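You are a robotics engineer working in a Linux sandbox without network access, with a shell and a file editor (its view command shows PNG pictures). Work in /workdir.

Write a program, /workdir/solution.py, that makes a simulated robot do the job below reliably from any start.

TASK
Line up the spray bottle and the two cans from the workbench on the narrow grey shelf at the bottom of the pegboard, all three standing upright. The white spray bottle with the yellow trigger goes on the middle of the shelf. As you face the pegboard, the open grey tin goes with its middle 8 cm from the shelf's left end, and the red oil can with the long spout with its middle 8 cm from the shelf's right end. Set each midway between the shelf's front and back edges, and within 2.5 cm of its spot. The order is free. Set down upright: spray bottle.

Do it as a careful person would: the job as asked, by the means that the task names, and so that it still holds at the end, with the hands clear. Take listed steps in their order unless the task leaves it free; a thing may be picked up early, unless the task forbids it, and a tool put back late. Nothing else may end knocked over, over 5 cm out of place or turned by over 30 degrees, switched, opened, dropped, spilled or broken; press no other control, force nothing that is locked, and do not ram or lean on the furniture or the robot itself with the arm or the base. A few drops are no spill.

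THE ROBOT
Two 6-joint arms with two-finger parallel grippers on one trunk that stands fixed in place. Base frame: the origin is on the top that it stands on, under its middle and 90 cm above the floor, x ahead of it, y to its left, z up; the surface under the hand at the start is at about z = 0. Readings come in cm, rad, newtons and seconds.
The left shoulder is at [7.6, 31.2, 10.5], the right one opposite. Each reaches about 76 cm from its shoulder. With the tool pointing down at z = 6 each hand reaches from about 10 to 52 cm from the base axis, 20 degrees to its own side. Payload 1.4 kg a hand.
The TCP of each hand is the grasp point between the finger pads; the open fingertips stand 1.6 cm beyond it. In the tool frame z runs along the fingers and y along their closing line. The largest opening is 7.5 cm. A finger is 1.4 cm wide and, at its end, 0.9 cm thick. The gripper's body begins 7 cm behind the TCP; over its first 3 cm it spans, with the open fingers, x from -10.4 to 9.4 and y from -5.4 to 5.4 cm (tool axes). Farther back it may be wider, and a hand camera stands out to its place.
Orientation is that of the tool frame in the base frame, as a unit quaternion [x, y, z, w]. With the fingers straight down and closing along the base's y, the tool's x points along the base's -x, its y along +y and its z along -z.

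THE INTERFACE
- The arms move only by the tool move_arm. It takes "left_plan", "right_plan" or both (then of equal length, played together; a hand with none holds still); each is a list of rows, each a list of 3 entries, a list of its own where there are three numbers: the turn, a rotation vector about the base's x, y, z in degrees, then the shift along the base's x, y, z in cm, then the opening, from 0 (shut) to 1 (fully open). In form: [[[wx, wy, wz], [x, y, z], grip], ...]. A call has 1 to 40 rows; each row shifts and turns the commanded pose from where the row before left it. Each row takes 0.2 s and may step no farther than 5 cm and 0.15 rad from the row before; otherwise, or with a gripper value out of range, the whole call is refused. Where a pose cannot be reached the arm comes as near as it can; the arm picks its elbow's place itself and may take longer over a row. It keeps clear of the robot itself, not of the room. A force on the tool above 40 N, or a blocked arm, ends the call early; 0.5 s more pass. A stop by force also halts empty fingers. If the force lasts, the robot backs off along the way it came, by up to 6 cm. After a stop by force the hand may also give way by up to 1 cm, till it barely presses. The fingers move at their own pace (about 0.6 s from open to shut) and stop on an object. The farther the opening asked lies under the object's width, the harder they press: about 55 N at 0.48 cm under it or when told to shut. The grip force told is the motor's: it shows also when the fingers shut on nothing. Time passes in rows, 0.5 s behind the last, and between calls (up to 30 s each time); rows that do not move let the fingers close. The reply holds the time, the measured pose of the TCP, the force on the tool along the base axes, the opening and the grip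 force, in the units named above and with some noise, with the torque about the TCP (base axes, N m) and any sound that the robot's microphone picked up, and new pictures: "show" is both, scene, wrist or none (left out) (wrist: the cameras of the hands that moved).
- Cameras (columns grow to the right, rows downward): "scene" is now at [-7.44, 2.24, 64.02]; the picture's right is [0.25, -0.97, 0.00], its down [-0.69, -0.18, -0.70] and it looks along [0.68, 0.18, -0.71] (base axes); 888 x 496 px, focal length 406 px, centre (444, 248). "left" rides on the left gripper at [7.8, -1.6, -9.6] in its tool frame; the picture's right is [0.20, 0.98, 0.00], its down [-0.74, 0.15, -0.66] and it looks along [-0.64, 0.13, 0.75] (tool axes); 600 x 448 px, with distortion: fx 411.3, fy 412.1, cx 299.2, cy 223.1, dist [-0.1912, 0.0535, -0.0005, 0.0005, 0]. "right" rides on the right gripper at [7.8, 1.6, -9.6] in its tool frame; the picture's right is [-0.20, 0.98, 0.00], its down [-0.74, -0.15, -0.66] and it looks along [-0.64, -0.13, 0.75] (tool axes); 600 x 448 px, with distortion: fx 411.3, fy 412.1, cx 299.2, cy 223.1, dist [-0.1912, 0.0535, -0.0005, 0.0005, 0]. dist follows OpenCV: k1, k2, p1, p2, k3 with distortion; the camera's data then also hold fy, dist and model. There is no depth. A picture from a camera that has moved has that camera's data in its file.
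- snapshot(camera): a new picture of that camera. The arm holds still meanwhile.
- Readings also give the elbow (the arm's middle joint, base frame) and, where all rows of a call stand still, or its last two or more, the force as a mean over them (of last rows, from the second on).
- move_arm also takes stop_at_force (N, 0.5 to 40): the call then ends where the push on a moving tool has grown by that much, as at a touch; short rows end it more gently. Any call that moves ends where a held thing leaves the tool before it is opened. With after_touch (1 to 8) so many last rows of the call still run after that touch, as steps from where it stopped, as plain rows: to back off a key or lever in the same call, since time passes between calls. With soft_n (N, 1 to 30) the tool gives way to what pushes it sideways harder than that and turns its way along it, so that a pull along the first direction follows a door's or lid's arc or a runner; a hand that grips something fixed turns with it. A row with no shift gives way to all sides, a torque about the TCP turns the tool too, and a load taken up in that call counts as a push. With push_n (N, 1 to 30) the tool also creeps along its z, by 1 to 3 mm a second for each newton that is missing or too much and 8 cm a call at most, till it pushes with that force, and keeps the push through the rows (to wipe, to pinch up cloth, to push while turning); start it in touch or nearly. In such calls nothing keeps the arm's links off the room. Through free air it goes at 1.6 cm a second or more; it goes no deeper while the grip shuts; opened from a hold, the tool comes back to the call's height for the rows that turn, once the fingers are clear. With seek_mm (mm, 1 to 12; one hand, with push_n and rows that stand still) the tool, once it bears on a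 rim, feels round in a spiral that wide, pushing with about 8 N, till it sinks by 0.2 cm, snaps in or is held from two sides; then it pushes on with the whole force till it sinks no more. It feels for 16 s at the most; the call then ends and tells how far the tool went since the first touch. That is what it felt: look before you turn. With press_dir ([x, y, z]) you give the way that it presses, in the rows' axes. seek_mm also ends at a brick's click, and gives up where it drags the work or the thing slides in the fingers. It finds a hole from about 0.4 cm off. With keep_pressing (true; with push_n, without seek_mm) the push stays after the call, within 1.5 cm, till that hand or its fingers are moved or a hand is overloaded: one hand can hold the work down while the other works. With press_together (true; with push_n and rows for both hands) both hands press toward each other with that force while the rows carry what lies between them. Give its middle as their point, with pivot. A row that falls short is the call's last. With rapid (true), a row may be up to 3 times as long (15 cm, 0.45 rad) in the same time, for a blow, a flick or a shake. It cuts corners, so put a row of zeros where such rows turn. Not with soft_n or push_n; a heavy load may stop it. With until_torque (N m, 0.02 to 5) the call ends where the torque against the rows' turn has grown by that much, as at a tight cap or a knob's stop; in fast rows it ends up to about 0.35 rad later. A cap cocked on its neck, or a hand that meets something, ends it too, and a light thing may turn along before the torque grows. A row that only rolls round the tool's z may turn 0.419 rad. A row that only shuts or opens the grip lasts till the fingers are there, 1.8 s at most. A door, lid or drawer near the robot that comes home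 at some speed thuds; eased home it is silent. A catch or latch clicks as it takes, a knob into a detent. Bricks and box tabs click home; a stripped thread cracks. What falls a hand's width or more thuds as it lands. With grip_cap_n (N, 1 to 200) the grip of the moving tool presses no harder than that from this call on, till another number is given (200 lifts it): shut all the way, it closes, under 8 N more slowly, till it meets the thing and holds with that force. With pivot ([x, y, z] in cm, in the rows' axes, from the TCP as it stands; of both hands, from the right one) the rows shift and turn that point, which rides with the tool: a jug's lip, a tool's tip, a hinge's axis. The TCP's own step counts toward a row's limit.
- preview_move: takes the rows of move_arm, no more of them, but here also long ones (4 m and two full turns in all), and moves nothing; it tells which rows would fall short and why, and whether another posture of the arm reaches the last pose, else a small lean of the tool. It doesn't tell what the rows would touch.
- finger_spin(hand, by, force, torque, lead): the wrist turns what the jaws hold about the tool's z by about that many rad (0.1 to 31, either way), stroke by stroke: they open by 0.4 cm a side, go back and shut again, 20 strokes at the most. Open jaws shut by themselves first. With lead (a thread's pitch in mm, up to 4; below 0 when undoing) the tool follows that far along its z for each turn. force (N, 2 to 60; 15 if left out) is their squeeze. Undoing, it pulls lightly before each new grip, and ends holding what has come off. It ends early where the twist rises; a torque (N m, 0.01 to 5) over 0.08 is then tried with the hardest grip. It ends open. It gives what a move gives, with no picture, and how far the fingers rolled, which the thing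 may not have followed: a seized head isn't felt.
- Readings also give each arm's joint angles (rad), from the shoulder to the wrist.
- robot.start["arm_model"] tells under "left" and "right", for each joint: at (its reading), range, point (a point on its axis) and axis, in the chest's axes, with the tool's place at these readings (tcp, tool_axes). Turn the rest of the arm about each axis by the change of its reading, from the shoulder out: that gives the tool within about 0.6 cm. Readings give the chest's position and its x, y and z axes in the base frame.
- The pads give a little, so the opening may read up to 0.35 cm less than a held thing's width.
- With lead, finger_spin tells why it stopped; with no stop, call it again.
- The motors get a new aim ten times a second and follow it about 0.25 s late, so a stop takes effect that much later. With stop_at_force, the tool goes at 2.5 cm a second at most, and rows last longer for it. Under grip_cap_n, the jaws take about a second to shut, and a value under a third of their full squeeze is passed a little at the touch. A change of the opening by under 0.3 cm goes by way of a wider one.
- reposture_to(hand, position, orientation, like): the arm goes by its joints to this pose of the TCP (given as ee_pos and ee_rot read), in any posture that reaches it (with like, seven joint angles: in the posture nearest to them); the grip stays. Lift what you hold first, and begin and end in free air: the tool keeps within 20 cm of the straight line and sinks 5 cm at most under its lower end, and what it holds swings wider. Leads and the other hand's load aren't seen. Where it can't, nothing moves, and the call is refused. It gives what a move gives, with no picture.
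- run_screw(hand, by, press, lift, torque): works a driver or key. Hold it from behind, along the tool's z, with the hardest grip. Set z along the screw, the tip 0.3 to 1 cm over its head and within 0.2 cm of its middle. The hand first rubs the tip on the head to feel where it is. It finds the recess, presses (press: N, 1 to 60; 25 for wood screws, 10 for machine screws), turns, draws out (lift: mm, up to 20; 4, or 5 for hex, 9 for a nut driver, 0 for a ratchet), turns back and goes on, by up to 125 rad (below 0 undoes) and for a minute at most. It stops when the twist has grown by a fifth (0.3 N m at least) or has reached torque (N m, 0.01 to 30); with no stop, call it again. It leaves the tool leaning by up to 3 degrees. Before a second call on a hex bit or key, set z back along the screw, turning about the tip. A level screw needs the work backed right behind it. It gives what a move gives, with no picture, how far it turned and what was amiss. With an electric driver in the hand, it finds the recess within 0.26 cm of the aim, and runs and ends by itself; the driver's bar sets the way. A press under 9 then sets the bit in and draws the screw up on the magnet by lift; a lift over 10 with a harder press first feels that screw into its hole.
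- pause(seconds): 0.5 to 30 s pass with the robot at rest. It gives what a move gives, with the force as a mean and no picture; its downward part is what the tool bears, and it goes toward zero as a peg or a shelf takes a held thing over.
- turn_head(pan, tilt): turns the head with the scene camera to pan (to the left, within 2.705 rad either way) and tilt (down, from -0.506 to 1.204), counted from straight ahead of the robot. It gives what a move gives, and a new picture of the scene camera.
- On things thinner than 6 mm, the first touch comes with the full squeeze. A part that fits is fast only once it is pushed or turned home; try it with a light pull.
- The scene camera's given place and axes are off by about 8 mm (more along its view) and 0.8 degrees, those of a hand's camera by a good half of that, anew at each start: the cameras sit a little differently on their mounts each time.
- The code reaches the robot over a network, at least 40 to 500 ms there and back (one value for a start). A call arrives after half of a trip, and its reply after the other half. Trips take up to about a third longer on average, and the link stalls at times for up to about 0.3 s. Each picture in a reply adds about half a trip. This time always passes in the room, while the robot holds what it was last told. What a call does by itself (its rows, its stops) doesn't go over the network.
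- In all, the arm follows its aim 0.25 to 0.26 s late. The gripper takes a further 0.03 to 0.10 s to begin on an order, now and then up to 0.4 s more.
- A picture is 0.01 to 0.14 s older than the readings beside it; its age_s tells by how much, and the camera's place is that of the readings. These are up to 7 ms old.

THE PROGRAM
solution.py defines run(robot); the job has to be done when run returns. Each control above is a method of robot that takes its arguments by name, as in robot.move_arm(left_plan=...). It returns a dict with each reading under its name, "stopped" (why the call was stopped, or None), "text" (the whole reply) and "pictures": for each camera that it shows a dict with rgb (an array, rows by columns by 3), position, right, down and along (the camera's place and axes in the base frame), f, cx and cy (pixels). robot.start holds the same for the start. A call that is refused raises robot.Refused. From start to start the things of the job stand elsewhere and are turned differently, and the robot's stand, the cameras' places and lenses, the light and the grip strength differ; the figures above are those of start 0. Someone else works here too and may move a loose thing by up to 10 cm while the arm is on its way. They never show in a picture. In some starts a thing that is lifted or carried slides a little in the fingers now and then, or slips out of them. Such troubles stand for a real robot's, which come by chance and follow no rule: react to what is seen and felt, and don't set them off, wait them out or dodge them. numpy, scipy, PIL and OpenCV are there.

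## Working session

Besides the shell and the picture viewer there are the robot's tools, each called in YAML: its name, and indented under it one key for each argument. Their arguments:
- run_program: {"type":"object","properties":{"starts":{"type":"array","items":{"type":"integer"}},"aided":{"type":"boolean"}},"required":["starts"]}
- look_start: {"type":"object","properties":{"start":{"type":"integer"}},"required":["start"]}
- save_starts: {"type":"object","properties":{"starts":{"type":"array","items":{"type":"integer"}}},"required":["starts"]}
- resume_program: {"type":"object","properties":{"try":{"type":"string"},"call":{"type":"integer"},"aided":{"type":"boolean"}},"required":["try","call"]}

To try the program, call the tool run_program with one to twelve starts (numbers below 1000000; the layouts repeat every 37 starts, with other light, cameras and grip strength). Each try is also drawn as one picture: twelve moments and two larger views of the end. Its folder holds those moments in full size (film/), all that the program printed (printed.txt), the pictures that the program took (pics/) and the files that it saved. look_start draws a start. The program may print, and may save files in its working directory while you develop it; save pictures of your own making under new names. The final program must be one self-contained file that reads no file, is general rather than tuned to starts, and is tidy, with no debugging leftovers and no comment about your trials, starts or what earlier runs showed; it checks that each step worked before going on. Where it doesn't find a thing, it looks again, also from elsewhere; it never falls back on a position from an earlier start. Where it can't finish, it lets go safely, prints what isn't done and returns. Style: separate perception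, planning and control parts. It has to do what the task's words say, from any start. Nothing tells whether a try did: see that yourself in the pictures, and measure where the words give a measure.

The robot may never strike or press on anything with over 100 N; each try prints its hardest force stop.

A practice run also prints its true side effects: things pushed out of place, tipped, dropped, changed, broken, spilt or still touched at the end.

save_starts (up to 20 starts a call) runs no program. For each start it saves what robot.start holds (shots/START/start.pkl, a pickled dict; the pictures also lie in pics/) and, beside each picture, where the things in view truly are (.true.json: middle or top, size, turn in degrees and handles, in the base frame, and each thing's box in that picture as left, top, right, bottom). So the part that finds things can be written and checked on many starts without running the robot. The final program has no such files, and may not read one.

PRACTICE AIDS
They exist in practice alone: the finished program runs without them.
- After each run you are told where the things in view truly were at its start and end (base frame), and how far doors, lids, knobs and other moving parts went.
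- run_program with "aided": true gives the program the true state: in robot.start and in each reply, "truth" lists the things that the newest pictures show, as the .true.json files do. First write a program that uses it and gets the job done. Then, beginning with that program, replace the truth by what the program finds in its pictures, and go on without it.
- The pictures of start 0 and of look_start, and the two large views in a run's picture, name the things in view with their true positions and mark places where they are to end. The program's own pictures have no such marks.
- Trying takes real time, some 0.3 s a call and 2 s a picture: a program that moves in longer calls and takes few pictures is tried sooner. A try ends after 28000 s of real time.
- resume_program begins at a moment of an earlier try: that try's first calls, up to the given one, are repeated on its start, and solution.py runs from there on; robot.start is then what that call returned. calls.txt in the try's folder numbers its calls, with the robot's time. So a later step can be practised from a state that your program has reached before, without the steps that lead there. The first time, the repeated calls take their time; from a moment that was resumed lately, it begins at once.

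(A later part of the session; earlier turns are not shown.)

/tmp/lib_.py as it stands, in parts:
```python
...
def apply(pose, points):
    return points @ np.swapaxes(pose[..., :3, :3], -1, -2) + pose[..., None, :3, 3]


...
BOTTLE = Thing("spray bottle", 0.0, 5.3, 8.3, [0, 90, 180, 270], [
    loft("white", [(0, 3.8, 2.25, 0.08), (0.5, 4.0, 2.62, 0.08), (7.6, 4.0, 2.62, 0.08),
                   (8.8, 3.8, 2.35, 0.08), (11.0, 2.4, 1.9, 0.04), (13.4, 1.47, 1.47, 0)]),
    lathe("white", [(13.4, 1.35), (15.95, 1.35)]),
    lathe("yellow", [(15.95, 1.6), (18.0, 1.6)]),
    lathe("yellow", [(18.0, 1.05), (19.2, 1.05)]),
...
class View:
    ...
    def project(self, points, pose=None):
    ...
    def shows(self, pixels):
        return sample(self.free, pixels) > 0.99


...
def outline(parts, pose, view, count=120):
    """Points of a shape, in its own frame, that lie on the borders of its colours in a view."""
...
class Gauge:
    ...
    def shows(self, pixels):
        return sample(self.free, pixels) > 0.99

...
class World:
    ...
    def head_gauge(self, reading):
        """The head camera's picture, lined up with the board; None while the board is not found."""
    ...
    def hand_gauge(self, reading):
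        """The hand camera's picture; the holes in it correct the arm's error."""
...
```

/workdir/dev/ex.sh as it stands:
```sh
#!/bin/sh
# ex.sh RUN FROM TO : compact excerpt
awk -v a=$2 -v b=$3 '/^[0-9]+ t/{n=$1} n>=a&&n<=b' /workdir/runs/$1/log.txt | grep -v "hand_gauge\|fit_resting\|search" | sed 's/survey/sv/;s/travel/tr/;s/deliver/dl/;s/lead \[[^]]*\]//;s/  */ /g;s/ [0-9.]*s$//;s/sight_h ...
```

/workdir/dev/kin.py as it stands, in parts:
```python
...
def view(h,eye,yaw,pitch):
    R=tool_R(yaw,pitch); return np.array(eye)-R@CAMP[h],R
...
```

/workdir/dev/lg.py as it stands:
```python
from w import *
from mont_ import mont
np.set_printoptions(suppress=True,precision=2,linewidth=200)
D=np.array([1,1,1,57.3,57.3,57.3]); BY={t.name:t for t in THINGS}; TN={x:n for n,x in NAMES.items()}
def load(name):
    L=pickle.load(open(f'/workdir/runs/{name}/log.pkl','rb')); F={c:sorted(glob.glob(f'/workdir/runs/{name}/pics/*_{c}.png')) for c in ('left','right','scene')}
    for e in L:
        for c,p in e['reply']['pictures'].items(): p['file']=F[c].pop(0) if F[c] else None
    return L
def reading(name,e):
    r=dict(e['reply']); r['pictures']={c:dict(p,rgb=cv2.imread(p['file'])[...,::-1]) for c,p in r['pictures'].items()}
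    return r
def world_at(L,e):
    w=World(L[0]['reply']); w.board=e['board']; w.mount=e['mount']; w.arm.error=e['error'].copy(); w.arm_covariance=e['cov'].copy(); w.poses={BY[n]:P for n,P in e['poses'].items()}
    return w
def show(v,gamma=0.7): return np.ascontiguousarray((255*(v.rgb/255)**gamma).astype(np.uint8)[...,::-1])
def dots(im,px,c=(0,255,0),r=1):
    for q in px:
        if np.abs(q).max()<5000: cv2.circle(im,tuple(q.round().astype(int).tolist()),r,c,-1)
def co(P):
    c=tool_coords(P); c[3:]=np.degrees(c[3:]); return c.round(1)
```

```bash
cd /workdir && cat parts/30_plan.py
```

```text
# =============================================================================
# Planning
# =============================================================================

APPROACH = 6.0          # straight way of the hand to and from a thing
DRAG_HEIGHT = 0.3       # a thing that lies is lifted no more, so that the bench bears its foot
AMPLE = 4.5             # clearance beyond which more is worth nothing
TIGHT, LEAST_GAP = 0.8, 0.4     # clearances that are a last resort, and that rule a pose out
LEAST_BITE = 1.2        # a thing that could slide less far before it falls is gripped anew
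JOINT_SLACK = 0.09
BODY_MARGIN = 1.2       # the robot keeps its hand this much farther from itself than from touching
COST_LIMITS = 130, 170, 450     # what a way may cost, by the most moves that were thought of
LOOKOUTS = [(26, 45, 33, 8, 42), (22, 0, 45, 42, 0)]
METRIC = np.array([1, 1, 1, 18, 18, 18.0])          # cm of way that each tool coordinate is worth
JOINT_METRIC = np.array([35, 40, 35, 25, 22, 18.0])  # the same for each joint
ROUTE_STEP = 1.2

# A hold is a way to grip a thing: tool poses in the thing's frame with their costs, the width that
# is gripped, the hand's opening on the bench and on the shelf, and the added cost of a high lift.
Hold = namedtuple("Hold", "thing grasps costs width wide narrow risk")
Transfer = namedtuple("Transfer", "cost thing hold grasp target")


def under_pads(points):
    """Which points, given in the tool frame, lie between the fingers' inner faces."""
    x, z = points[..., 0], points[..., 2]
    return (z < 1.6) & (z > -6.2) & (x < 0.9) & (x > 0.8 * (z - 1.6) - 0.2)


def room_around(thing, tools, spheres):
    """Least gap between a thing and a set of the hand's spheres, at tool poses in the thing's frame."""
    return (thing.gap(apply(tools, spheres[:, :3])) - spheres[:, 3]).min(-1)


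def secure(thing, grip):
    """Whether a thing would still lie between the pads if it slid down a little."""
    points = apply(inverse(shift(LEAST_BITE * UP) @ grip), thing.points)
    return (under_pads(points) & (np.abs(points[:, 1]) < 1.7)).any()


def sound_hold(thing, wide, narrow, widest, candidates, risk=0.0):
    """Of rows of cost and tool coordinates, those that fit round the thing and close on it evenly.

    Each is also tried with the hand rolled over, which serves for a thing that lies.
    """
    candidates = np.array(candidates)
    poses = np.concatenate([tool_pose(candidates[:, 1:]) @ turn(2, roll) for roll in (0, np.pi)])
    room = room_around(thing, poses, np.vstack([PALM, HAND_CAMERA]))
    fits = (room > 0.7) & (room_around(thing, poses, finger_spheres(wide)) > 0.35)
    kept = []
    for pose, cost in zip(poses[fits], (np.tile(candidates[:, 0], 2) + 6 * np.maximum(0, 2 - room))[fits]):
        points = apply(inverse(pose), thing.points)
        across = points[under_pads(points) & (np.abs(points[:, 1]) < wide / 2), 1]
        if len(across) and np.ptp(across) < widest and abs(across.max() + across.min()) < 0.6:
            kept.append((pose, cost, np.ptp(across)))
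    grasps, costs, widths = map(np.array, zip(*kept))
    return Hold(thing, grasps, costs, widths.max(), wide, narrow, risk)


def tin_holds():
    """The wall is pinched from above the rim, the deeper the better."""
    candidates = []
    for course, side, depth, pitch in itertools.product(
            deg(np.arange(0, 360, 15)), (-1, 1), (0.7, 1.2, 1.7), deg([24, 27, 30, 33, 36, 39, 42, 45, 60])):
        # The pads cross the rim this far ahead of the TCP and behind it; the wall is held midway.
        ahead = 1.55 * np.cos(pitch) + 0.5 * np.sin(pitch)
        behind = (depth + 0.8 / np.cos(pitch)) / np.tan(pitch)
        place = apply(turn(2, course), np.array([(behind - ahead) / 2, 4.0 * side, TIN.height - depth]))[0]
        candidates.append([20 * max(0, deg(45) - pitch) + 7 * (1.7 - depth), *place, course, 0, pitch])
    return [sound_hold(TIN, 4.2, 3.2, 1.3, candidates)]


def bottle_holds():
    """The neck is held under the collar, which bars a slide, or else the head; the trigger stays free."""
    def neck(cost, height, courses, pitches):
        return [[cost + 0.2 * abs(pitch + 10) + 10 * abs(np.sin(2 * course)), -0.7 * np.cos(course),
                 -0.7 * np.sin(course), height, course, 0, deg(pitch)]
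                for course, pitch in itertools.product(deg(courses), pitches)]

    lengthwise = neck(0, 14.2, [-8, 0, 8, 160, 180, 200], (-20, -15, -10, -7, -4, 0, 10))
    crosswise = neck(50, 14.3, [-120, -105, -90, -75, -60, 60, 75, 90, 105, 120, 180], range(-30, 35, 5))
    head = [[cost + 10 * (z - 20.2) + 0.1 * abs(pitch - 15), x, 0, z, course, 0, deg(pitch)]
            for (cost, x), z, course, pitch in itertools.product(
                ((20, -0.8), (24, 0.4)), (20.2, 21.0), (0, np.pi), (-10, 0, 10, 20, 30, 45, 52, 60))]
    return [sound_hold(BOTTLE, FULL_OPENING, 6.0, 3.0, lengthwise),
            sound_hold(BOTTLE, FULL_OPENING, 6.0, 3.0, head, risk=150),
            sound_hold(BOTTLE, 4.4, 4.4, 3.4, crosswise, risk=np.inf)]


def oil_can_holds():
    """The straight part of the spout is pinched."""
    return [sound_hold(OIL_CAN, 6.5, 3.2, 0.9, [
        [2 * (z - 9.5) + 0.1 * abs(pitch - 20), 0, 0, z, course, 0, deg(pitch)]
        for course, z, pitch in itertools.product(
            deg(np.arange(0, 360, 15)), (9.5, 10.5, 11.5), (5, 10, 15, 20, 30, 45))])]


HOLDS = {TIN: tin_holds(), BOTTLE: bottle_holds(), OIL_CAN: oil_can_holds()}


def segment_distance(points, a, b):
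    along, offset = (b - a)[..., None, :], points - a[..., None, :]
    share = np.clip(np.einsum("...k,...k", offset, along) / (along ** 2).sum(-1), 0, 1)
    offset = offset - share[..., None] * along
    return np.sqrt(np.einsum("...k,...k", offset, offset))


class Space:
    """The room that the arm has, with one thing left out as the one it handles.

    The hand keeps above the floor, which is the bench unless it is raised.
    """

    def __init__(self, world, opening, handled=None, floor=0.0):
        self.arm, self.opening, self.handled, self.floor = world.arm, opening, handled, floor
        self.to_board = inverse(world.board)
        self.things = [(thing, inverse(pose)) for thing, pose in world.poses.items()
                       if thing is not handled]
        idle = apply(self.to_board, world.idle_spheres[:, :3])
        radii = world.idle_spheres[:, 3:]
        self.obstacles = np.vstack([FITTINGS, np.c_[(idle - radii).min(0), (idle + radii).max(0)].ravel()])
        self.solids = np.vstack([SUPPORTS, self.obstacles])

    def surroundings(self, centres, radii, boxes):
        gaps = box_distance(apply(self.to_board, centres), boxes, np.max(radii) + AMPLE + 1)
        gaps = np.minimum(gaps, segment_distance(centres, *HEAD_POST) - POST_RADIUS)
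        for thing, frame in self.things:
            gaps = np.minimum(gaps, thing.gap(apply(frame, centres)))
        return (gaps - radii).min(-1)

    def own_body(self, centres, radii, upper_arm):
        foot = segment_distance(centres, self.arm.foot, self.arm.foot + self.arm.links[0, 2] * UP)
        upper = segment_distance(centres, upper_arm[:, 0], upper_arm[:, -2:].mean(1))
        return (np.minimum(foot - FOOT_RADIUS, upper - UPPER_ARM[:, 3].max()) - radii).min(-1)

    def clearance(self, tools, loads=None, resting=False):
        """Least gap at each tool pose, with the handled thing at the poses in loads."""
        joints, slack = self.arm.joints_for(tools)
        gaps = np.full(len(tools), -10.0)
        able = slack > -0.02
        if not able.any():
            return gaps
        centres, radii = self.arm.spheres(joints[able], self.opening)
        upper_arm, hand = centres[:, :len(UPPER_ARM)], len(UPPER_ARM) + len(FOREARM) + len(WRIST)
        lowest = centres[..., 2] - radii
        least = [self.surroundings(centres, radii, self.solids),
                 self.own_body(centres[:, hand:], radii[hand:] + BODY_MARGIN, upper_arm),
                 segment_distance(apply(tools[able], GUARDED), self.arm.foot,
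                                  self.arm.foot + GUARD_HEIGHT * UP).min(-1) - GUARD_RADIUS,
                 1.5 * lowest.min(-1), 1.5 * (lowest[:, hand:].min(-1) - self.floor), 0.5 + 30 * slack[able]]
        if loads is not None:
            points = apply(loads[able], self.handled.outline)
            least += [self.surroundings(points, 0.1, self.obstacles if resting else self.solids),
                      self.own_body(points, 0.1, upper_arm)]
            least += [] if resting else [points[..., 2].min(-1)]
        gaps[able] = np.min(least, axis=0)
        return gaps

    def exposure(self, loads):
        """How far the handled thing is carried near the bench's end, beyond it, or over other things."""
        middles = apply(loads, self.handled.middle)[:, 0]
        total = np.clip(apply(self.to_board, middles)[:, 1] - (BENCH_LEFT_END - 8), 0, 8)
        for _, frame in self.things:
            if not on_shelf(inverse(frame)):
                total += np.clip(10 - np.linalg.norm(apply(frame, middles)[:, :2], axis=1), 0, 5)
        return total


def opening_at(hold, rest):
    """How far the hand is open beside a thing; there is less room on the shelf."""
    return hold.narrow if on_shelf(rest) else hold.wide


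def raised(world, rests):
    """Where a thing is carried just above its resting pose: over the lip, or low under the shelf."""
    cramped = (inverse(world.board) @ rests)[..., 0, 3] > -SHELF_DEPTH - 5
    lift = np.where(on_shelf(rests), LIP_TOP - SHELF_TOP + 2.2, np.where(cramped, 0.9, 2.5))
    return shift(np.where(standing(rests), lift, DRAG_HEIGHT)[..., None] * UP) @ rests


def hovering(world, rest):
    """Where a thing is aimed for the last time before it is lowered."""
    lift = LIP_TOP - SHELF_TOP + 0.7 if on_shelf(rest) else 0.9 if standing(rest) else DRAG_HEIGHT
    return shift(lift * UP) @ rest


def standing_off(world, rest):
    """Where the free carrying of a thing begins or ends; at the shelf that is in front of the lip."""
    return shift(-SHELF_DEPTH * on_shelf(rest) * world.board[:3, 0]) @ raised(world, rest)


def crowding(gap):
    return (AMPLE / np.clip(gap, 0.1, AMPLE)) ** 2


def best_entries(space, rests, tools):
    """The poses from which the open hand best comes straight to the tool poses, and their costs."""
    entries = np.stack([tools @ shift(-APPROACH * UP), shift(0.8 * APPROACH * UP) @ tools])
    hand, costs = space.arm.hand_spheres(space.opening), []
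    for entry, surcharge in zip(entries, (0, 6)):
        gap = space.clearance(entry)
        left = gap > LEAST_GAP
        way = inverse(rests[left]) @ np.linspace(tools[left], entry[left], 5)
        cost = np.where(left, 0.5 * crowding(gap) + surcharge, np.inf)
        cost[left] += 300 * np.maximum(0, 0.3 - room_around(space.handled, way, hand).min(0))
        costs.append(cost)
    return entries[np.argmin(costs, axis=0), np.arange(len(tools))], np.min(costs, axis=0)


def access_cost(world, hold, rests, grasps, there=False):
    """Cost of taking or leaving a thing at each resting pose with each grasp.

    The thing needs room of its own only if it is not there already.
    """
    thing = hold.thing
    space = Space(world, opening_at(hold, rests[0]), thing)
    shape = len(rests), len(grasps)
    depths = apply(space.to_board @ rests, thing.outline)[..., 0].max(-1)
    in_board = on_shelf(rests) & (depths > 0.3) & (not there)
    rests, grasps = np.repeat(rests, shape[1], axis=0), np.tile(grasps, (shape[0], 1, 1))
    tools, lifted = rests @ grasps, raised(world, rests)
    joints, slack = world.arm.joints_for(np.stack([tools, lifted @ grasps]))
    slack = slack.min(0)
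    rolled_over = np.maximum(0, tools[:, 2, 0]) ** 2 + tools[:, 2, 1] ** 2
    cost = 30 * np.maximum(0, 0.2 - slack) + 5 * (joints[0, :, 4:] ** 2).sum(-1) + 100 * rolled_over
    for tried in world.vain_grasps:
        cost += 20 * ((distance(tools, tried) < 2) & (lean(inverse(tried) @ tools) < deg(12)))
    gap = np.where(np.repeat(~in_board, shape[1]) & (slack > JOINT_SLACK), AMPLE, 0.0)
    left = gap > LEAST_GAP
    gap[left] = space.clearance(tools[left])
    left = gap > LEAST_GAP
    loads = None if there else lifted[left]
    gap[left] = np.minimum(gap[left], space.clearance((lifted @ grasps)[left], loads, resting=True))
    left = gap > LEAST_GAP
    cost[left] += crowding(gap[left]) + 120 * (gap[left] < TIGHT)
    cost[left] += best_entries(space, rests[left], tools[left])[1]
    return np.where(left, cost, np.inf).reshape(shape)


def shelf_spot(world, thing):
    return world.board @ shift([0.1 - SHELF_DEPTH / 2, thing.spot, SHELF_TOP])


def spot_under(pose):
    """The place on the shelf or the bench under a pose, as a choice of one spot."""
    return surface_under(pose[None])


def bench_spots(world):
    """Places on the open bench, at a handy distance from the arm."""
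    x, y = np.meshgrid(np.arange(-28, -13, 3.5), np.arange(-36, BENCH_LEFT_END - 6, 4))
    spots = surface_under(world.board @ shift(np.c_[x.ravel(), y.ravel(), 0 * x.ravel()]))
    out = distance(spots, shift(world.arm.foot))
    return spots[(out > 28) & (out < 46)]


def turned(spots, stance, step):
    """The stance at each of the spots, turned every way."""
    return (spots[:, None] @ turn(2, deg(np.arange(0, 360, step))) @ stance).reshape(-1, 4, 4)


class Targets:
    """Poses in which a thing may be left, each with the cost of the rest of its way."""

    def __init__(self, world, thing, poses, costs):
        best = np.argsort(costs)[:min(np.isfinite(costs).sum(), 300)]
        self.world, self.thing, self.poses, self.costs = world, thing, poses[best], costs[best]
        self.holds = [hold._replace(costs=hold.costs + hold.risk) for hold in HOLDS[thing]
                      if np.isfinite(hold.risk)] if on_shelf(poses[0]) else HOLDS[thing]

    def leaving(self, hold, grasps):
        """For each grasp, the best target and its cost."""
        count = max(48, 12000 // len(grasps))
        costs = access_cost(self.world, hold, self.poses[:count], grasps) + self.costs[:count, None]
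        return self.poses[np.argmin(costs, axis=0)], costs.min(0)

    def best_transfer(self, pose):
        transfers = []
        for hold in self.holds:
            take = access_cost(self.world, hold, pose[None], hold.grasps, there=True)[0] + hold.costs
            usable = np.isfinite(take)
            if usable.any() and len(self.poses):
                targets, costs = self.leaving(hold, hold.grasps[usable])
                transfers += [Transfer(cost, self.thing, hold, grasp, target) for cost, grasp, target
                              in zip(take[usable] + costs, hold.grasps[usable], targets)]
        return min(transfers, key=lambda transfer: transfer.cost, default=None)

    def onward_costs(self, poses):
        """The cost of the way from each of the poses to the best target."""
        totals = [np.full(len(poses), np.inf)]
        for hold in self.holds if len(self.poses) else []:
            leave = self.leaving(hold, hold.grasps)[1] + hold.costs
            best = np.argsort(leave)[:40]
            totals.append((access_cost(self.world, hold, poses, hold.grasps[best]) + leave[best]).min(1))
        return np.min(totals, axis=0)


def transfers(world, thing):
    """The best next move of a thing on its way to the shelf: straight there, then with ever more stopovers.

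    At a stopover it stands on the bench, or still lies there, but turned a handier way.
    """
    pose = world.poses[thing]
    goals = turned(shelf_spot(world, thing)[None], np.eye(4), 7.5)
    targets = Targets(world, thing, goals, np.zeros(len(goals)))
    yield targets.best_transfer(pose) if standing(pose) else None
    below = shift(apply(pose, thing.middle)[0] * [1, 1, 0])
    spots = bench_spots(world)
    spots = spots[np.argsort(distance(spots, below))[:24]]
    lying = thing.lying[np.argmax(thing.lying[:, 2, :3] @ pose[2, :3])]
    for stance in (np.eye(4), np.eye(4) if standing(pose) else lying):
        stops = turned(spots, stance, 30)
        detours = 0.3 * distance(stops, pose) + 3 * Space(world, 0, thing).exposure(stops)
        targets = Targets(world, thing, stops, targets.onward_costs(stops) + detours)
        yield targets.best_transfer(pose)


def choose_transfer(world, things):
    """The best next move of any of the things; stopovers are thought of only where they are needed."""
    options = []
    for limit, *more in zip(COST_LIMITS, *(transfers(world, thing) for thing in things)):
        options += filter(None, more)
        if any(option.cost < limit for option in options):
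            return min(options, key=lambda option: option.cost)
    return None


def plan_rest(world, hold, grip, spots, stance, wanted):
    """How best to set down a thing at one of the spots, in a stance and with the tool near a wanted pose.

    The grip is the tool's pose in the thing's frame.  Where the wrist cannot
    hold the thing level, it comes down with a slight tilt.
    """
    tilts = deg(np.arange(-12, 13, 3))
    ahead = turn(2, -tool_coords(stance @ grip)[3]) @ shift(-stance[:3, 3]) @ stance
    stances = hold.thing.lowered(turn(1, tilts) @ ahead)
    rests = np.concatenate([turned(spots, tilted, 5) for tilted in stances])
    tools = rests @ grip
    swerves = np.abs(wrap(tool_coords(tools)[:, 3] - tool_coords(wanted)[3]))
    costs = (access_cost(world, hold, rests, grip[None])[:, 0] + distance(tools, wanted)
             + 40 * swerves + 100 * np.abs(tilts).repeat(len(rests) // len(tilts)))
    return rests[np.argmin(costs)] if np.isfinite(costs.min()) else None


def plan_delivery(world, transfer, grip):
    """Where to set down a held thing: at its target if the grip allows that, else on the bench.

    Gives the resting pose and the stance that it comes near to, or None.
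    """
    thing, target, pose = transfer.thing, transfer.target, world.poses[transfer.thing]
    wanted, spots = target @ transfer.grasp, bench_spots(world)
    if pose[2, 3] < 4:
        spots = np.concatenate([spots, spot_under(pose)])
    choices = [(spots, stance, pose @ grip if on_shelf(target) else wanted)
               for stance in (np.eye(4), world.settled(thing, pose))]
    risky = on_shelf(target) and pose[2, 3] < SHELF_TOP and not secure(thing, grip)
    choices.insert(len(choices) if risky else 0, (spot_under(target), target, wanted))
    for spots, stance, wanted in choices:
        rest = plan_rest(world, transfer.hold, grip, spots, stance, wanted)
        if rest is not None:
            return rest, stance
    return None, None


def in_place(world, thing):
    if thing not in world.poses:
        return False
    pose = world.poses[thing]
    return distance(pose, shelf_spot(world, thing)) < 1.7 and lean(pose) < deg(5)


def look_poses(world):
    """Poses beside the things, from which the hand camera sees the board's lower left corner."""
    corner = apply(world.board, on_board(hole_place(HOLE_COLUMNS, 0)))[0]
    coords = []
    for out, swing, z, squint, pitch in LOOKOUTS:
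        place = world.arm.foot + [out * np.cos(deg(swing)), out * np.sin(deg(swing)), z]
        x, y, _ = corner - place
        coords.append([*place, np.arctan2(y, x) - deg(squint), 0, deg(pitch)])
    return tool_pose(coords)


def plan_rise(space, start, floor):
    """Tool poses on a way straight up till the hand is above a floor; None if it is barred."""
    across, hand = unit(np.cross(start[:3, 3] - space.arm.foot, UP)), space.arm.hand_spheres(space.opening)
    way = [start]
    while (apply(way[-1], hand[:, :3])[:, 2] - hand[:, 3]).min() < floor + 2:
        # The wrist tips no more than its limit asks for.
        steps = np.array([nudge(way[-1], np.r_[1.5 * UP, tip * across]) for tip in deg(np.arange(15))])
        way.append(steps[np.argmax(np.minimum(space.arm.joints_for(steps)[1], 0.1))])
    gaps = space.clearance(np.array(way))
    return way if gaps.min() > min(1.0, gaps[0] - 0.5) else None


def line(a, b):
    return np.linspace(a, b, int(np.linalg.norm(b - a) / ROUTE_STEP) + 2)


def cheapest_path(ends, samples, count, weights):
    """The best way between two points through some of the samples.  An edge is checked once it is wanted."""
    weight = weights(samples)
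    good = np.flatnonzero(np.isfinite(weight))[:count]
    nodes, weight = np.vstack([ends, samples[good]]), np.r_[weights(ends), weight[good]]
    length = np.linalg.norm(nodes[:, None] - nodes, axis=-1)
    near = length <= np.sort(length, axis=1)[:, min(24, len(nodes) - 1), None]
    near[0, 1] = True
    a, b = np.nonzero(np.triu(near | near.T, 1))
    cost = length[a, b] * np.minimum(weight[a], weight[b]) + 1.0
    edge = {pair: k for k, pair in enumerate(zip(a, b))}
    checked = set()
    for _ in range(150):
        total, previous = dijkstra(csr_matrix((cost, (a, b)), length.shape), False, 1, True)
        if not np.isfinite(total[0]):
            return None
        path = [0]
        while path[-1] != 1:
            path.append(previous[path[-1]])
        fresh = {edge[min(pair), max(pair)] for pair in zip(path, path[1:])} - checked
        if not fresh:
            return nodes[path]
        lines = [line(nodes[a[k]], nodes[b[k]]) for k in fresh]
        for k, values in zip(fresh, np.split(weights(np.vstack(lines)), np.cumsum(list(map(len, lines))))):
            cost[k] = (length[a[k], b[k]] + 1e-6) * values.mean() + 1.0
        checked |= fresh
    return None


def find_path(ends, freedom, weights):
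    """A way of little weight between two points, which strays from the line only in the free coordinates."""
    rng = np.random.default_rng(0)

    def scatter(path, count, spreads):
        share = np.clip(rng.uniform(-0.2, 1.2, count), 0, 1) * (len(path) - 1)
        base = np.stack([np.interp(share, np.arange(len(path)), column) for column in path.T], -1)
        return base + rng.choice(spreads, (count, 1)) * rng.normal(size=base.shape) * freedom

    if weights(np.linspace(*ends, 60)).mean() < 1.3:
        return ends
    for count in (250, 600):
        path = cheapest_path(ends, scatter(ends, 6 * count, (2.0, 5.0, 9.0, 14.0)), count, weights)
        if path is not None:
            nearby = np.vstack([path[1:-1], scatter(path, 150, (0.0, 1.0, 2.5))])
            smoother = cheapest_path(ends, nearby, 80, weights)
            return path if smoother is None else smoother
    return None


def dragging(thing, tools, load):
    """The tool poses, lowered so that the load stays down on the bench for as long as it leans far."""
    lowest = apply(tools @ load, thing.points[::8])[..., 2].min(-1)
    height = np.maximum(DRAG_HEIGHT, lowest * ramp(lean(tools @ load), deg(45), deg(20)))
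    return shift((height - lowest)[:, None] * UP) @ tools


def plan_route(space, start, goal, load=None):
    """Tool poses on a roomy way between two poses; load is the held thing in the tool frame.

    The way is sought in tool coordinates, which keep a load level, and failing that in joint angles.
    """
    arm, ends = space.arm, np.stack([start, goal])
    drags = load is not None and not standing(start @ load)

    def gaps(tools):
        return space.clearance(tools, None if load is None else tools @ load, resting=drags)

    least = min(1.2, gaps(ends).min() - 0.3)

    def weights(tools):
        gap = gaps(tools)
        weight = crowding(np.maximum(gap, 1.0)) * (1 + 2 * np.maximum(0, 1 - gap))
        if load is not None:
            weight = weight + space.exposure(tools @ load)
        return np.where(gap > least, weight, np.inf)

    def by_way_of(coords, metric, freedom, poses_at):
        def tools(points):
            poses = poses_at(points / metric)
            return dragging(space.handled, poses, load) if drags else poses

        path = find_path(coords * metric, freedom, lambda points: weights(tools(points)))
        if path is None:
            return []
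        return list(tools(np.vstack([line(a, b)[1:] for a, b in zip(path, path[1:])])))

    return (by_way_of(tool_coords(ends), METRIC, [1, 1, 1, 1, 0, load is None or drags], tool_pose)
            or by_way_of(arm.joints_for(ends)[0], JOINT_METRIC, 1, lambda q: arm.true_frames(q)[-1]))
```

```bash
cd /workdir/dev && ./ex.sh 027_start130 160 230; cat spy.py | head -120
```

```text
160 t333 advance/pick/tr rows 9 [30.5 21.2 15.3 8.6 -0.3 11.1] w 7.48 F [0. 0. 2.] 
161 162 t337 advance/pick/tr rows 8 [34.6 12.9 13.8 1.6 -0.2 -4. ] w 7.48 F [ 0. -0. 2.] 
163  sight spr q0.74 s0.54 err [ 0.09 -0.08 -0.04] tilt 0.0/0 yaw 1 true [39.4, 13.6, 11.2]
164 t340 advance/pick rows 4 [34.2 12.7 13.8 0.8 -0.1 -4. ] w 7.48 F [ 1. -1. 0.] 
165 t342 advance/pick rows 6 [37.2 13. 14.1 0.9 0. -4. ] w 7.48 F [-1. 1. -1.] 
167  sight spr q0.74 s0.39 err [ 0.1 -0.08 -0.04] tilt 0.0/0 yaw 0 true [39.4, 13.6, 11.2]
168 t347 advance/pick rows 6 [39.9 12.8 14. 0.2 0.1 -4. ] w 7.48 F [-2. 1. 1.] 
170  sight spr q0.57 s0.42 err [ 0.13 -0.08 -0.07] tilt 0.0/0 yaw -0 true [39.4, 13.6, 11.2]
171 t350 advance/pick rows 2 [40.1 12.8 14.2 0.1 -0.3 -4.2] w 2.8 F [ 1. -2. 0.] 
172  H spr q0.53 s0.32 err [ 0.09 -0.09 -0.24] tilt 0.1/0 yaw -0 true [39.4, 13.5, 11.3] ng1 grip [ 0.1 0. 0.1 -0.4 -0.2 0.2]
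173 t355 advance/pick rows 12 [40.2 12.9 16.4 0.1 -0.2 -3.8] w 2.76 F [-0. -1. -8.] 
174  H spr q0.58 s0.55 err [ 0.13 -0.13 0.03] tilt 1.0/0 yaw -1 true [39.5, 13.5, 12.9] ng2 grip [-0.1 0. 0.2 0.3 -0.4 -0.2]
175 t360 advance/dl/tr rows 10 [39.3 14.6 26.4 2.1 -0. -4. ] w 2.69 F [-1. -1. -7.] 
176  H spr q0.30 s0.30 err [0.44 0.06 0.51] tilt 2.6/2 yaw -2 true [38.9, 15.2, 21.9] ng2 grip [-0.4 -0. 0.8 -0.3 3.1 -0.1]
177 t365 advance/dl/tr rows 11 [38.4 17.6 37.6 2.1 0.3 -4.2] w 2.69 F [-1. 1. -8.] 
178  H spr q0.37 s0.35 err [ 0.44 -0.02 0.49] tilt 3.3/3 yaw -2 true [38.1, 18.4, 33.3] ng2 grip [-0.4 -0. 0.8 -0.3 3.1 -0.1]
179 t370 advance/dl/tr rows 10 [43.1 21.2 43.2 0.2 0.8 -3.9] w 2.69 F [-2. 0. -8.] 
180  H spr q0.39 s0.33 err [0.47 0.06 0.48] tilt 2.9/3 yaw -1 true [42.7, 21.8, 38.9] ng2 grip [-0.4 -0. 0.8 -0.3 3.1 -0.1]
181 t374 advance/dl rows 6 [42.8 21.1 44.1 0. 0.1 -0.9] w 2.69 F [-1. 1. -9.] 
184  H spr q0.37 s0.37 err [1.01 0.13 0.91] tilt 2.5/1 yaw -2 true [41.8, 21.9, 40.1] ng2 grip [-0.8 -0.1 0.4 -0.5 5.7 0.4]
185 t380 advance/dl rows 5 [41.9 21.4 44.1 -0.1 -0.9 1.7] w 2.69 F [ -1. 0. -10.] 
187  H spr q0.35 s0.37 err [1.08 0.05 0.84] tilt 0.3/3 yaw -2 true [41.1, 21.9, 39.8] ng2 grip [-0.8 -0.1 0.4 -0.5 5.7 0.4]
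188 t387 advance/dl rows 19 [51.7 21.3 43.7 0.1 -0.7 2.6] w 2.69 F [-4. 1. -9.] 
190  H spr q0.34 s0.33 err [1.1 0.16 0.84] tilt 0.7/4 yaw -1 true [51.0, 21.6, 39.7] ng2 grip [-0.8 -0.1 0.4 -0.5 5.7 0.4]
191 t392 advance/dl rows 6 [52. 21. 42.6 -0.1 -0.7 1.6] w 2.69 F [ 4. -0. -1.] 
193  H spr q0.34 s0.34 err [0.72 0.14 0.64] tilt 0.7/3 yaw -2 true [51.0, 21.7, 38.3] ng2 grip [-0.5 -0. 0.6 -1.3 4.9 0.9]
194 t396 advance/dl rows 4 [52. 21.4 42.7 0.1 -1. 0.9] w 2.69 F [-4. 0. -9.] 
196  H spr q0.37 s0.36 err [0.69 0.12 0.62] tilt 0.3/2 yaw -3 true [51.4, 21.9, 38.6] ng2 grip [-0.5 -0. 0.6 -1.3 4.9 0.9]
197 t402 advance/dl rows 9 [52.1 21.4 41.4 0. -1.4 -0.6] w 2.69 F [ 1. 0. -1.] 
198 t405 advance/dl rows 11 [52.2 21.4 41.1 0.1 -1.3 -0.9] w 2.69 F [ 2. -1. 5.] 
199  H spr q0.39 s0.33 err [0.64 0.1 0.67] tilt 2.4/2 yaw -3 true [51.7, 21.9, 37.1] ng2 grip [-0.5 -0. 0.6 -1.3 4.9 0.9]
!! Looking again: the spray bottle has not come down flat.
200  H spr q0.37 s0.34 err [0.65 0.09 0.68] tilt 2.5/2 yaw -3 true [51.7, 21.9, 37.1] ng2 grip [-0.5 -0. 0.6 -1.3 4.9 0.9]
201 t411 advance/dl/tr/back_out rows 12 [52.5 21.2 43.9 0.1 -0.8 1.2] w 2.69 F [-2. 0. -9.] 
203 t416 advance/dl/tr rows 9 [45.5 16.8 48.3 7.3 -1.2 1.2] w 2.69 F [ 1. 0. -7.] 
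204  H spr q0.49 s0.32 err [0.66 0.19 0.66] tilt 0.8/2 yaw -3 true [44.9, 17.3, 43.8] ng2 grip [-0.5 -0. 0.6 -1.3 4.9 0.9]
205 t420 advance/dl/tr rows 10 [42.3 21.3 43.8 0.5 -1.2 1.9] w 2.69 F [-0. -0. -4.] 
206  H spr q0.35 s0.36 err [0.64 0.08 0.62] tilt 1.1/3 yaw -3 true [41.4, 21.8, 39.4] ng2 grip [-0.5 -0. 0.6 -1.3 4.9 0.9]
207 t424 advance/dl rows 5 [42.3 21.2 43.7 0.2 -1.1 1.9] w 2.69 F [-1. 1. -9.] 
210  H spr q0.36 s0.35 err [1.04 0.17 0.93] tilt 2.3/2 yaw -3 true [41.7, 21.9, 40.0] ng2 grip [-0.8 -0.1 0.4 -1.5 7. 1.4]
211 t430 advance/dl rows 5 [42.1 21.4 44.4 -0.2 -1.3 1.9] w 2.69 F [ -2. 1. -10.] 
213  H spr q0.34 s0.37 err [1.12 0.08 0.89] tilt 0.3/4 yaw -3 true [41.2, 21.9, 39.7] ng2 grip [-0.8 -0.1 0.4 -1.5 7. 1.4]
214 t438 advance/dl rows 20 [51.8 21.2 43.8 0.1 -1.4 3.4] w 2.69 F [-4. -0. -9.] 
217  H spr q0.36 s0.36 err [1.14 0.16 0.91] tilt 0.7/5 yaw -3 true [51.0, 21.7, 39.4] ng2 grip [-0.8 -0.1 0.4 -1.5 7. 1.4]
218 t443 advance/dl rows 5 [51.9 21.3 42.6 0. -1.6 3.1] w 2.69 F [ 3. -1. -1.] 
219  H spr q0.34 s0.35 err [1.11 0.2 0.86] tilt 0.2/4 yaw -3 true [51.0, 21.7, 38.3] ng2 grip [-0.8 -0.1 0.4 -1.5 7. 1.4]
220 t448 advance/dl rows 9 [52.1 21.1 41.4 -0.3 -2. 0.5] w 2.69 F [ 4. -1. 0.] 
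221 t450 advance/dl rows 11 [52.1 21.2 41.1 -0.1 -1.8 0.8] w 2.69 F [-0. -0. 5.] 
222  H spr q0.36 s0.33 err [1.09 0.16 0.98] tilt 2.9/2 yaw -3 true [51.4, 21.7, 37.1] ng2 grip [-0.8 -0.1 0.4 -1.5 7. 1.4]
!! Looking again: the spray bottle has not come down flat.
223  H spr q0.37 s0.33 err [1.09 0.16 0.99] tilt 2.9/2 yaw -3 true [51.4, 21.7, 37.1] ng2 grip [-0.8 -0.1 0.4 -1.5 7. 1.4]
224 t457 advance/dl/tr/back_out rows 12 [52.3 21.2 43.5 0. -1.4 3.3] w 2.7 F [ -4. 1. -11.] 
226 t462 advance/dl/tr rows 10 [45.2 16.6 48.2 6.9 -0.9 3.1] w 2.7 F [ 0. 1. -7.] 
227  H spr q0.48 s0.31 err [1.02 0.28 0.86] tilt 1.2/3 yaw -3 true [44.5, 17.1, 43.7] ng2 grip [-0.8 -0.1 0.4 -1.5 7. 1.4]
228 t466 advance/dl/tr rows 10 [42. 21.2 43.6 0.3 -1.2 3.8] w 2.7 F [ 1. -1. -2.] 
229  H spr q0.37 s0.35 err [1.04 0.1 0.88] tilt 1.0/4 yaw -3 true [41.1, 21.7, 39.2] ng2 grip [-0.8 -0.1 0.4 -1.5 7. 1.4]
230 t473 advance/dl rows 20 [51.8 21.2 43.6 0.4 -1.1 3.8] w 2.7 F [ -3. 1. -12.] 


# ---- dev: logging
import pickle, time, sys, traceback
_NAMES={'nut tin':TIN,'degreaser spray bottle':BOTTLE,'oil can':OIL_CAN}
_out=open('log.txt','w'); _log=[]; _S={'truth':{},'n':0,'job':None}
def _say(*a): print(*a,file=_out,flush=True)
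def _co(P):
    c=tool_coords(P); c[3:]=np.degrees(c[3:]); return c.round(1)
def _where():
    f=sys._getframe(2); names=[]
    while f:
        if isinstance(f.f_locals.get('self'),Job): names.append(f.f_code.co_name+':%d'%f.f_lineno)
        f=f.f_back
    return '/'.join(n.split(':')[0] for n in names[::-1][1:])
def _note(r):
    for x in r.get('truth') or []: _S['truth'][x['name']]=dict(x,n=_S['n'])
class _Spy:
    def __init__(s,robot): s.r=robot; s.start=robot.start; s.Refused=robot.Refused; _note(robot.start); s.keep('start',{},robot.start,'')
    def keep(s,name,k,r,tag):
        j=_S['job']; slim={a:b for a,b in r.items() if a not in('pictures','text')}
        slim['pictures']={c:{a:b for a,b in p.items() if a!='rgb'} for c,p in r.get('pictures',{}).items()}
        st={} if j is None else dict(command=j.hand.command,lead=j.hand.lead,weight=j.hand.weight,opening=j.hand.opening,error=j.world.arm.error.copy(),mount=j.world.mount,board=j.world.board,grip=j.grip,thing=j.transfer and j.transfer.thing.name,grasp=j.transfer and j.transfer.grasp,poses={t.name:P for t,P in j.world.poses.items()},cov=j.world.arm_covariance.copy())
        _log.append(dict(n=_S['n'],tag=tag,call=name,rows=len(k.get('left_plan',[])),reply=slim,truth=dict(_S['truth']),**st))
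    def __getattr__(s,n):
        def f(**k):
            r=getattr(s.r,n)(**k); _S['n']+=1; _note(r); tag=_where(); s.keep(n,k,r,tag); j=_S['job']
            snd=[l for l in r['text'].split('\n') if 'sound' in l or 'heard' in l]
            P=j.world.tool(r)
            _say(_S['n'],'t%.0f'%r['t'],tag,'rows',len(k.get('left_plan',[])),k.get('show',''),_co(P),'w',r['left_grip_width'],'lead',np.degrees(j.hand.lead).round(1),'F',np.round(r['left_contact_force']),r['stopped'] or '',*snd)
            return r
        return f
def _vs(th,P):
    t=_S['truth'].get([n for n,x in _NAMES.items() if x is th][0]); sh=_S['truth'].get('pegboard shelf'); b=_S['job'].world.board
    if t is None: return ''
    c=apply(P,np.array([-.8*(th is BOTTLE),0,th.height/2]))[0]
    off=0 if sh is None else np.r_[b[:2,3]-np.array(sh['top'][:2])-[5,0],0]
    return 'err %s tilt %.1f/%d yaw %.0f true %s%s'%((c-off-t['centre']).round(2),np.degrees(lean(P)),t['tilt'],np.degrees(wrap(heading(P)-deg(t['yaw']))),t['centre'],'' if t['n']==_S['n'] else ' OLD')
def _wrap(cls,name,show):
    old=getattr(cls,name)
    def new(self,*a,**k):
        t0=time.time(); r=old(self,*a,**k); s=show(self,a,r)
        if s: _say('     ',name,s,'%.1fs'%(time.time()-t0))
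        return r
    setattr(cls,name,new)
_fit=lambda w,a,f:'%s q%.2f s%.2f %s'%(a[0].name[:3],f.quality,f.seen,_vs(a[0],f.pose))
_wrap(World,'sight',_fit); _wrap(World,'search',lambda w,a,f:_fit(w,a,f) if a[2] or f.quality>.6 and f.seen>.5 else '')
_wrap(World,'sight_held',lambda w,a,f:_fit(w,a,f)+' ng%d grip %s'%(len(a[2]),(difference(inverse(f.pose)@w.tool(a[3]),_S['job'].transfer.grasp)*[1,1,1,57.3,57.3,57.3]).round(1)))
_wrap(World,'fit_resting',lambda w,a,f:_fit(w,a,f) if a[3]==0.4 and (f.quality<0.7 or f.seen<.5) else '')
_wrap(World,'hand_gauge',lambda w,a,g:'holes %d doubt %s'%(_S['holes'],(w.tool_doubt(a[0])*[1,1,1,57.3,57.3,57.3]).round(1)))
_reg=register
def register(*a):
    r=_reg(*a); _S['holes']=0 if r is None else r[2]; return r
_choose=choose_transfer
def choose_transfer(w,things):
    p=_choose(w,things)
    if p: _say('== transfer',p.thing.name,'cost %.0f'%p.cost,_co(w.poses[p.thing]@p.grasp),'->',_co(p.target@p.grasp))
    return p
_print=print
def print(*a,**k):
    _print(*a,**k)
    if not k: _say('!!',*a)
_init=Job.__init__
def _new_init(self,robot): _init(self,robot); _S['job']=self
Job.__init__=_new_init
_run=run
def run(robot):
    np.set_printoptions(suppress=True,precision=2,linewidth=200)
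    try: _run(_Spy(robot))
    except Exception: _say(traceback.format_exc()); raise
    finally: pickle.dump(_log,open('log.pkl','wb'))
```

```bash
cd /workdir/dev && cat mont_.py; cat > /tmp/v.py <<'E'
from lg import *
name='027_start130'; L=load(name)
ims=[]
for n in (174,176,184,199):
    e=[x for x in L if x['n']==n][0]; nx=[x for x in L if x['n']==n+1][0]
    r=reading(name,e); w=world_at(L,e)
    g=w.hand_gauge(r); h=w.head_gauge(r)
    P=nx['poses']['spray bottle']
    for G in (g,h):
        im=show(G.view); o=outline(BOTTLE.parts,P,G.view,200); px=G.view.project(apply(P,o.points))
        dots(im,px[G.shows(px)],(0,200,0),1)
        if G is h:
            c=px.mean(0).astype(int); x0=max(0,c[0]-150); y0=max(0,c[1]-112); im=cv2.resize(im[y0:y0+224,x0:x0+300],(600,448))
        ims.append(im)
cv2.imwrite('/tmp/a.png',np.vstack([np.hstack(ims[0::2][:2]),np.hstack(ims[1::2][:2])]))
cv2.imwrite('/tmp/b.png',np.vstack([np.hstack(ims[0::2][2:]),np.hstack(ims[1::2][2:])]))
E
OMP_NUM_THREADS=1 PYTHONPATH=.:$PYTHONPATH python /tmp/v.py
```

```text
import sys,cv2,numpy as np
def mont(files,out,cols=2,scale=1.0,labels=None):
    ims=[cv2.imread(f) if isinstance(f,str) else f for f in files]
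    h=max(i.shape[0] for i in ims); w=max(i.shape[1] for i in ims)
    rows=(len(ims)+cols-1)//cols
    M=np.zeros((rows*h,cols*w,3),np.uint8)
    for k,i in enumerate(ims):
        r,c=divmod(k,cols); M[r*h:r*h+i.shape[0],c*w:c*w+i.shape[1]]=i
        lab=labels[k] if labels else (files[k][-34:] if isinstance(files[k],str) else str(k))
        cv2.putText(M,lab,(c*w+5,r*h+18),0,0.6,(0,255,0),2)
    if scale!=1: M=cv2.resize(M,None,fx=scale,fy=scale,interpolation=cv2.INTER_AREA if scale<1 else cv2.INTER_CUBIC)
    cv2.imwrite(out,M)
if __name__=='__main__':
    mont(sys.argv[4:],sys.argv[1],int(sys.argv[2]),float(sys.argv[3]))
```

View /tmp/a.png

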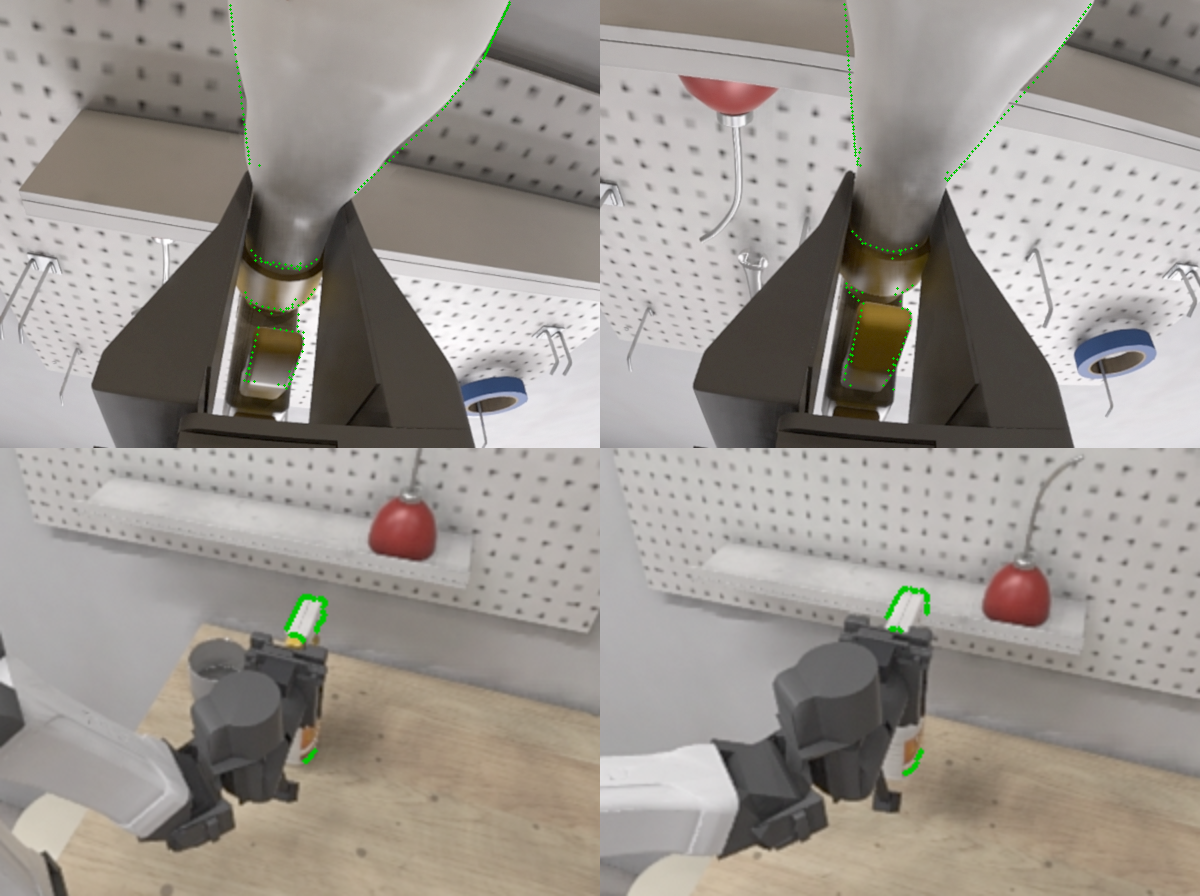

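View /tmp/b.png

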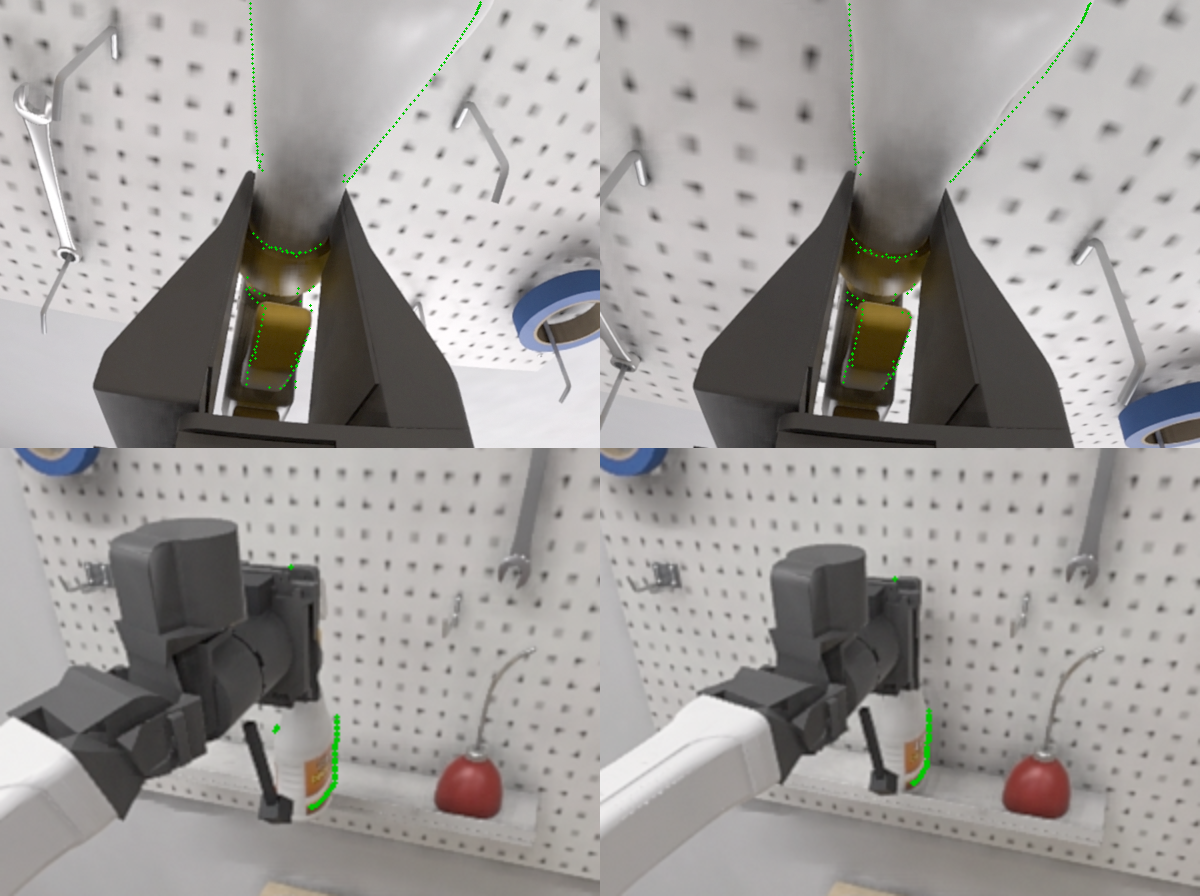

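```bash
cd /workdir/dev && cat p21.py; cat w.py; ls /workdir/runs | tr '\n' ' '; df -h /workdir | tail -1
```

```text
from lg import *
import collections
N=collections.Counter()
for d in sorted(glob.glob('/workdir/runs/0[1-9]*_start*')):
    name=d.split('/')[-1]
    if name[:3]<'013' or not glob.glob(d+'/log.pkl'): continue
    L=pickle.load(open(d+'/log.pkl','rb')); prev=None; g0=None
    for e in L:
        if e.get('grip') is None or 'thing' not in e: prev=None; continue
        th=BY[e['thing']]; kind=th.name[:3]+(' head' if e['grasp'][2,3]>18 else ' neck')*(th is BOTTLE)
        if prev is None: N[kind]+=1; g0=e['grip']; t0=e['reply']['t']; last=g0
        s=np.abs(apply(inverse(last),th.outline)-apply(inverse(e['grip']),th.outline)).max()
        z=e['reply']['left_ee_pos'][2]-g0[2,3]
        if s>1.2 and prev is not None and 'pick' not in prev['tag']: print(name,kind,'slide %.1f'%s,(difference(e['grip'],last)*D).round(1)[[0,2,4]],'z%.0f'%z,'dt%.0f'%(e['reply']['t']-t0))
        if s>1.2 or 'pick' in e['tag']: last=e['grip']
        if e['reply'].get('stopped') and 'left the tool' in e['reply']['stopped']: print(name,kind,'OUT z%.0f'%z,'dt%.0f'%(e['reply']['t']-t0))
        prev=e
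print(N)
import pickle,sys,time,json,glob
import numpy as np
src=''.join(open(f).read() for f in sorted(glob.glob('/workdir/parts/[123]*.py')))
import os
with open('/tmp/lib_%d'%os.getpid(),'w') as _f: _f.write(src)
os.replace('/tmp/lib_%d'%os.getpid(),'/tmp/lib_.py'); sys.path.insert(0,'/tmp'); sys.dont_write_bytecode=True
from lib_ import *
import lib_
NAMES={'nut tin':TIN,'degreaser spray bottle':BOTTLE,'oil can':OIL_CAN}
def truth(i):
    T={}
    for c in ['left','right','scene']:
        for t in json.load(open(f'/workdir/shots/{i}/pics/000_{c}.true.json'))['things']: T[t['name']]=t
    if 'pegboard shelf' not in T:
        s=T['bench scale']['centre']; T['pegboard shelf']={'top':[s[0]+5.4,s[1]+67,25.8]}
    return T
def true_pose(th,t):
    P=shift([t['centre'][0],t['centre'][1],t['foot_top_z'][0]])@turn(2,deg(t['yaw']))
    return P@shift([0.8,0,0]) if th is BOTTLE else P
def start(i): return pickle.load(open(f'/workdir/shots/{i}/start.pkl','rb'))
class W: pass
def true_world(i):
    s=start(i); T=truth(i); w=W(); w.vain_grasps=[]; w.arm=Arm(s,'left'); r=Arm(s,'right')
    c,rad=r.spheres(r.read_joints(s),7.5); w.idle_spheres=np.c_[c,rad]
    t=T['pegboard shelf']['top']; w.board=shift([t[0]+5,t[1],0])
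    w.poses={th:true_pose(th,T[n]) for n,th in NAMES.items()}
    return w,s
003_start0 004_start3 005_start0 006_start1 006_start2 006_start4 006_start5 006_start6 006_start7 006_start8 006_start9 007_start13 007_start5 008_start13 009_start13 010_start0 010_start10 010_start14 010_start16 010_start22 010_start3 010_start34 010_start7 011_start0 012_start0 013_start12 013_start14 013_start28 013_start3 013_start34 013_start6 014_start0 014_start13 015_start1 015_start11 015_start15 015_start17 015_start18 015_start19 015_start2 015_start20 015_start21 015_start4 015_start8 015_start9 016_start15 016_start21 016_start23 016_start24 016_start25 016_start26 016_start27 016_start29 016_start30 016_start31 016_start32 016_start9 017_start32 018_start0 018_start17 019_start1 019_start10 019_start12 019_start19 019_start4 019_start8 020_start1 020_start10 020_start12 020_start19 020_start27 020_start8 021_start22 021_start28 021_start29 021_start32 021_start33 021_start35 021_start36 021_start5 022_start1 022_start11 022_start12 022_start29 022_start32 022_start5 023_start14 023_start15 023_start19 023_start3 023_start32 023_start34 023_start5 023_start6 024_start1 024_start12 024_start20 024_start27 024_start7 025_start10 025_start18 025_start2 025_start23 026_start111 026_start112 026_start113 026_start114 026_start115 026_start116 026_start117 026_start118 026_start119 026_start120 026_start121 026_start122 027_start111 027_start123 027_start124 027_start125 027_start126 027_start127 027_start128 027_start129 027_start130 027_start131 /dev/vda        252G  8.7G   73G  11% /
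```

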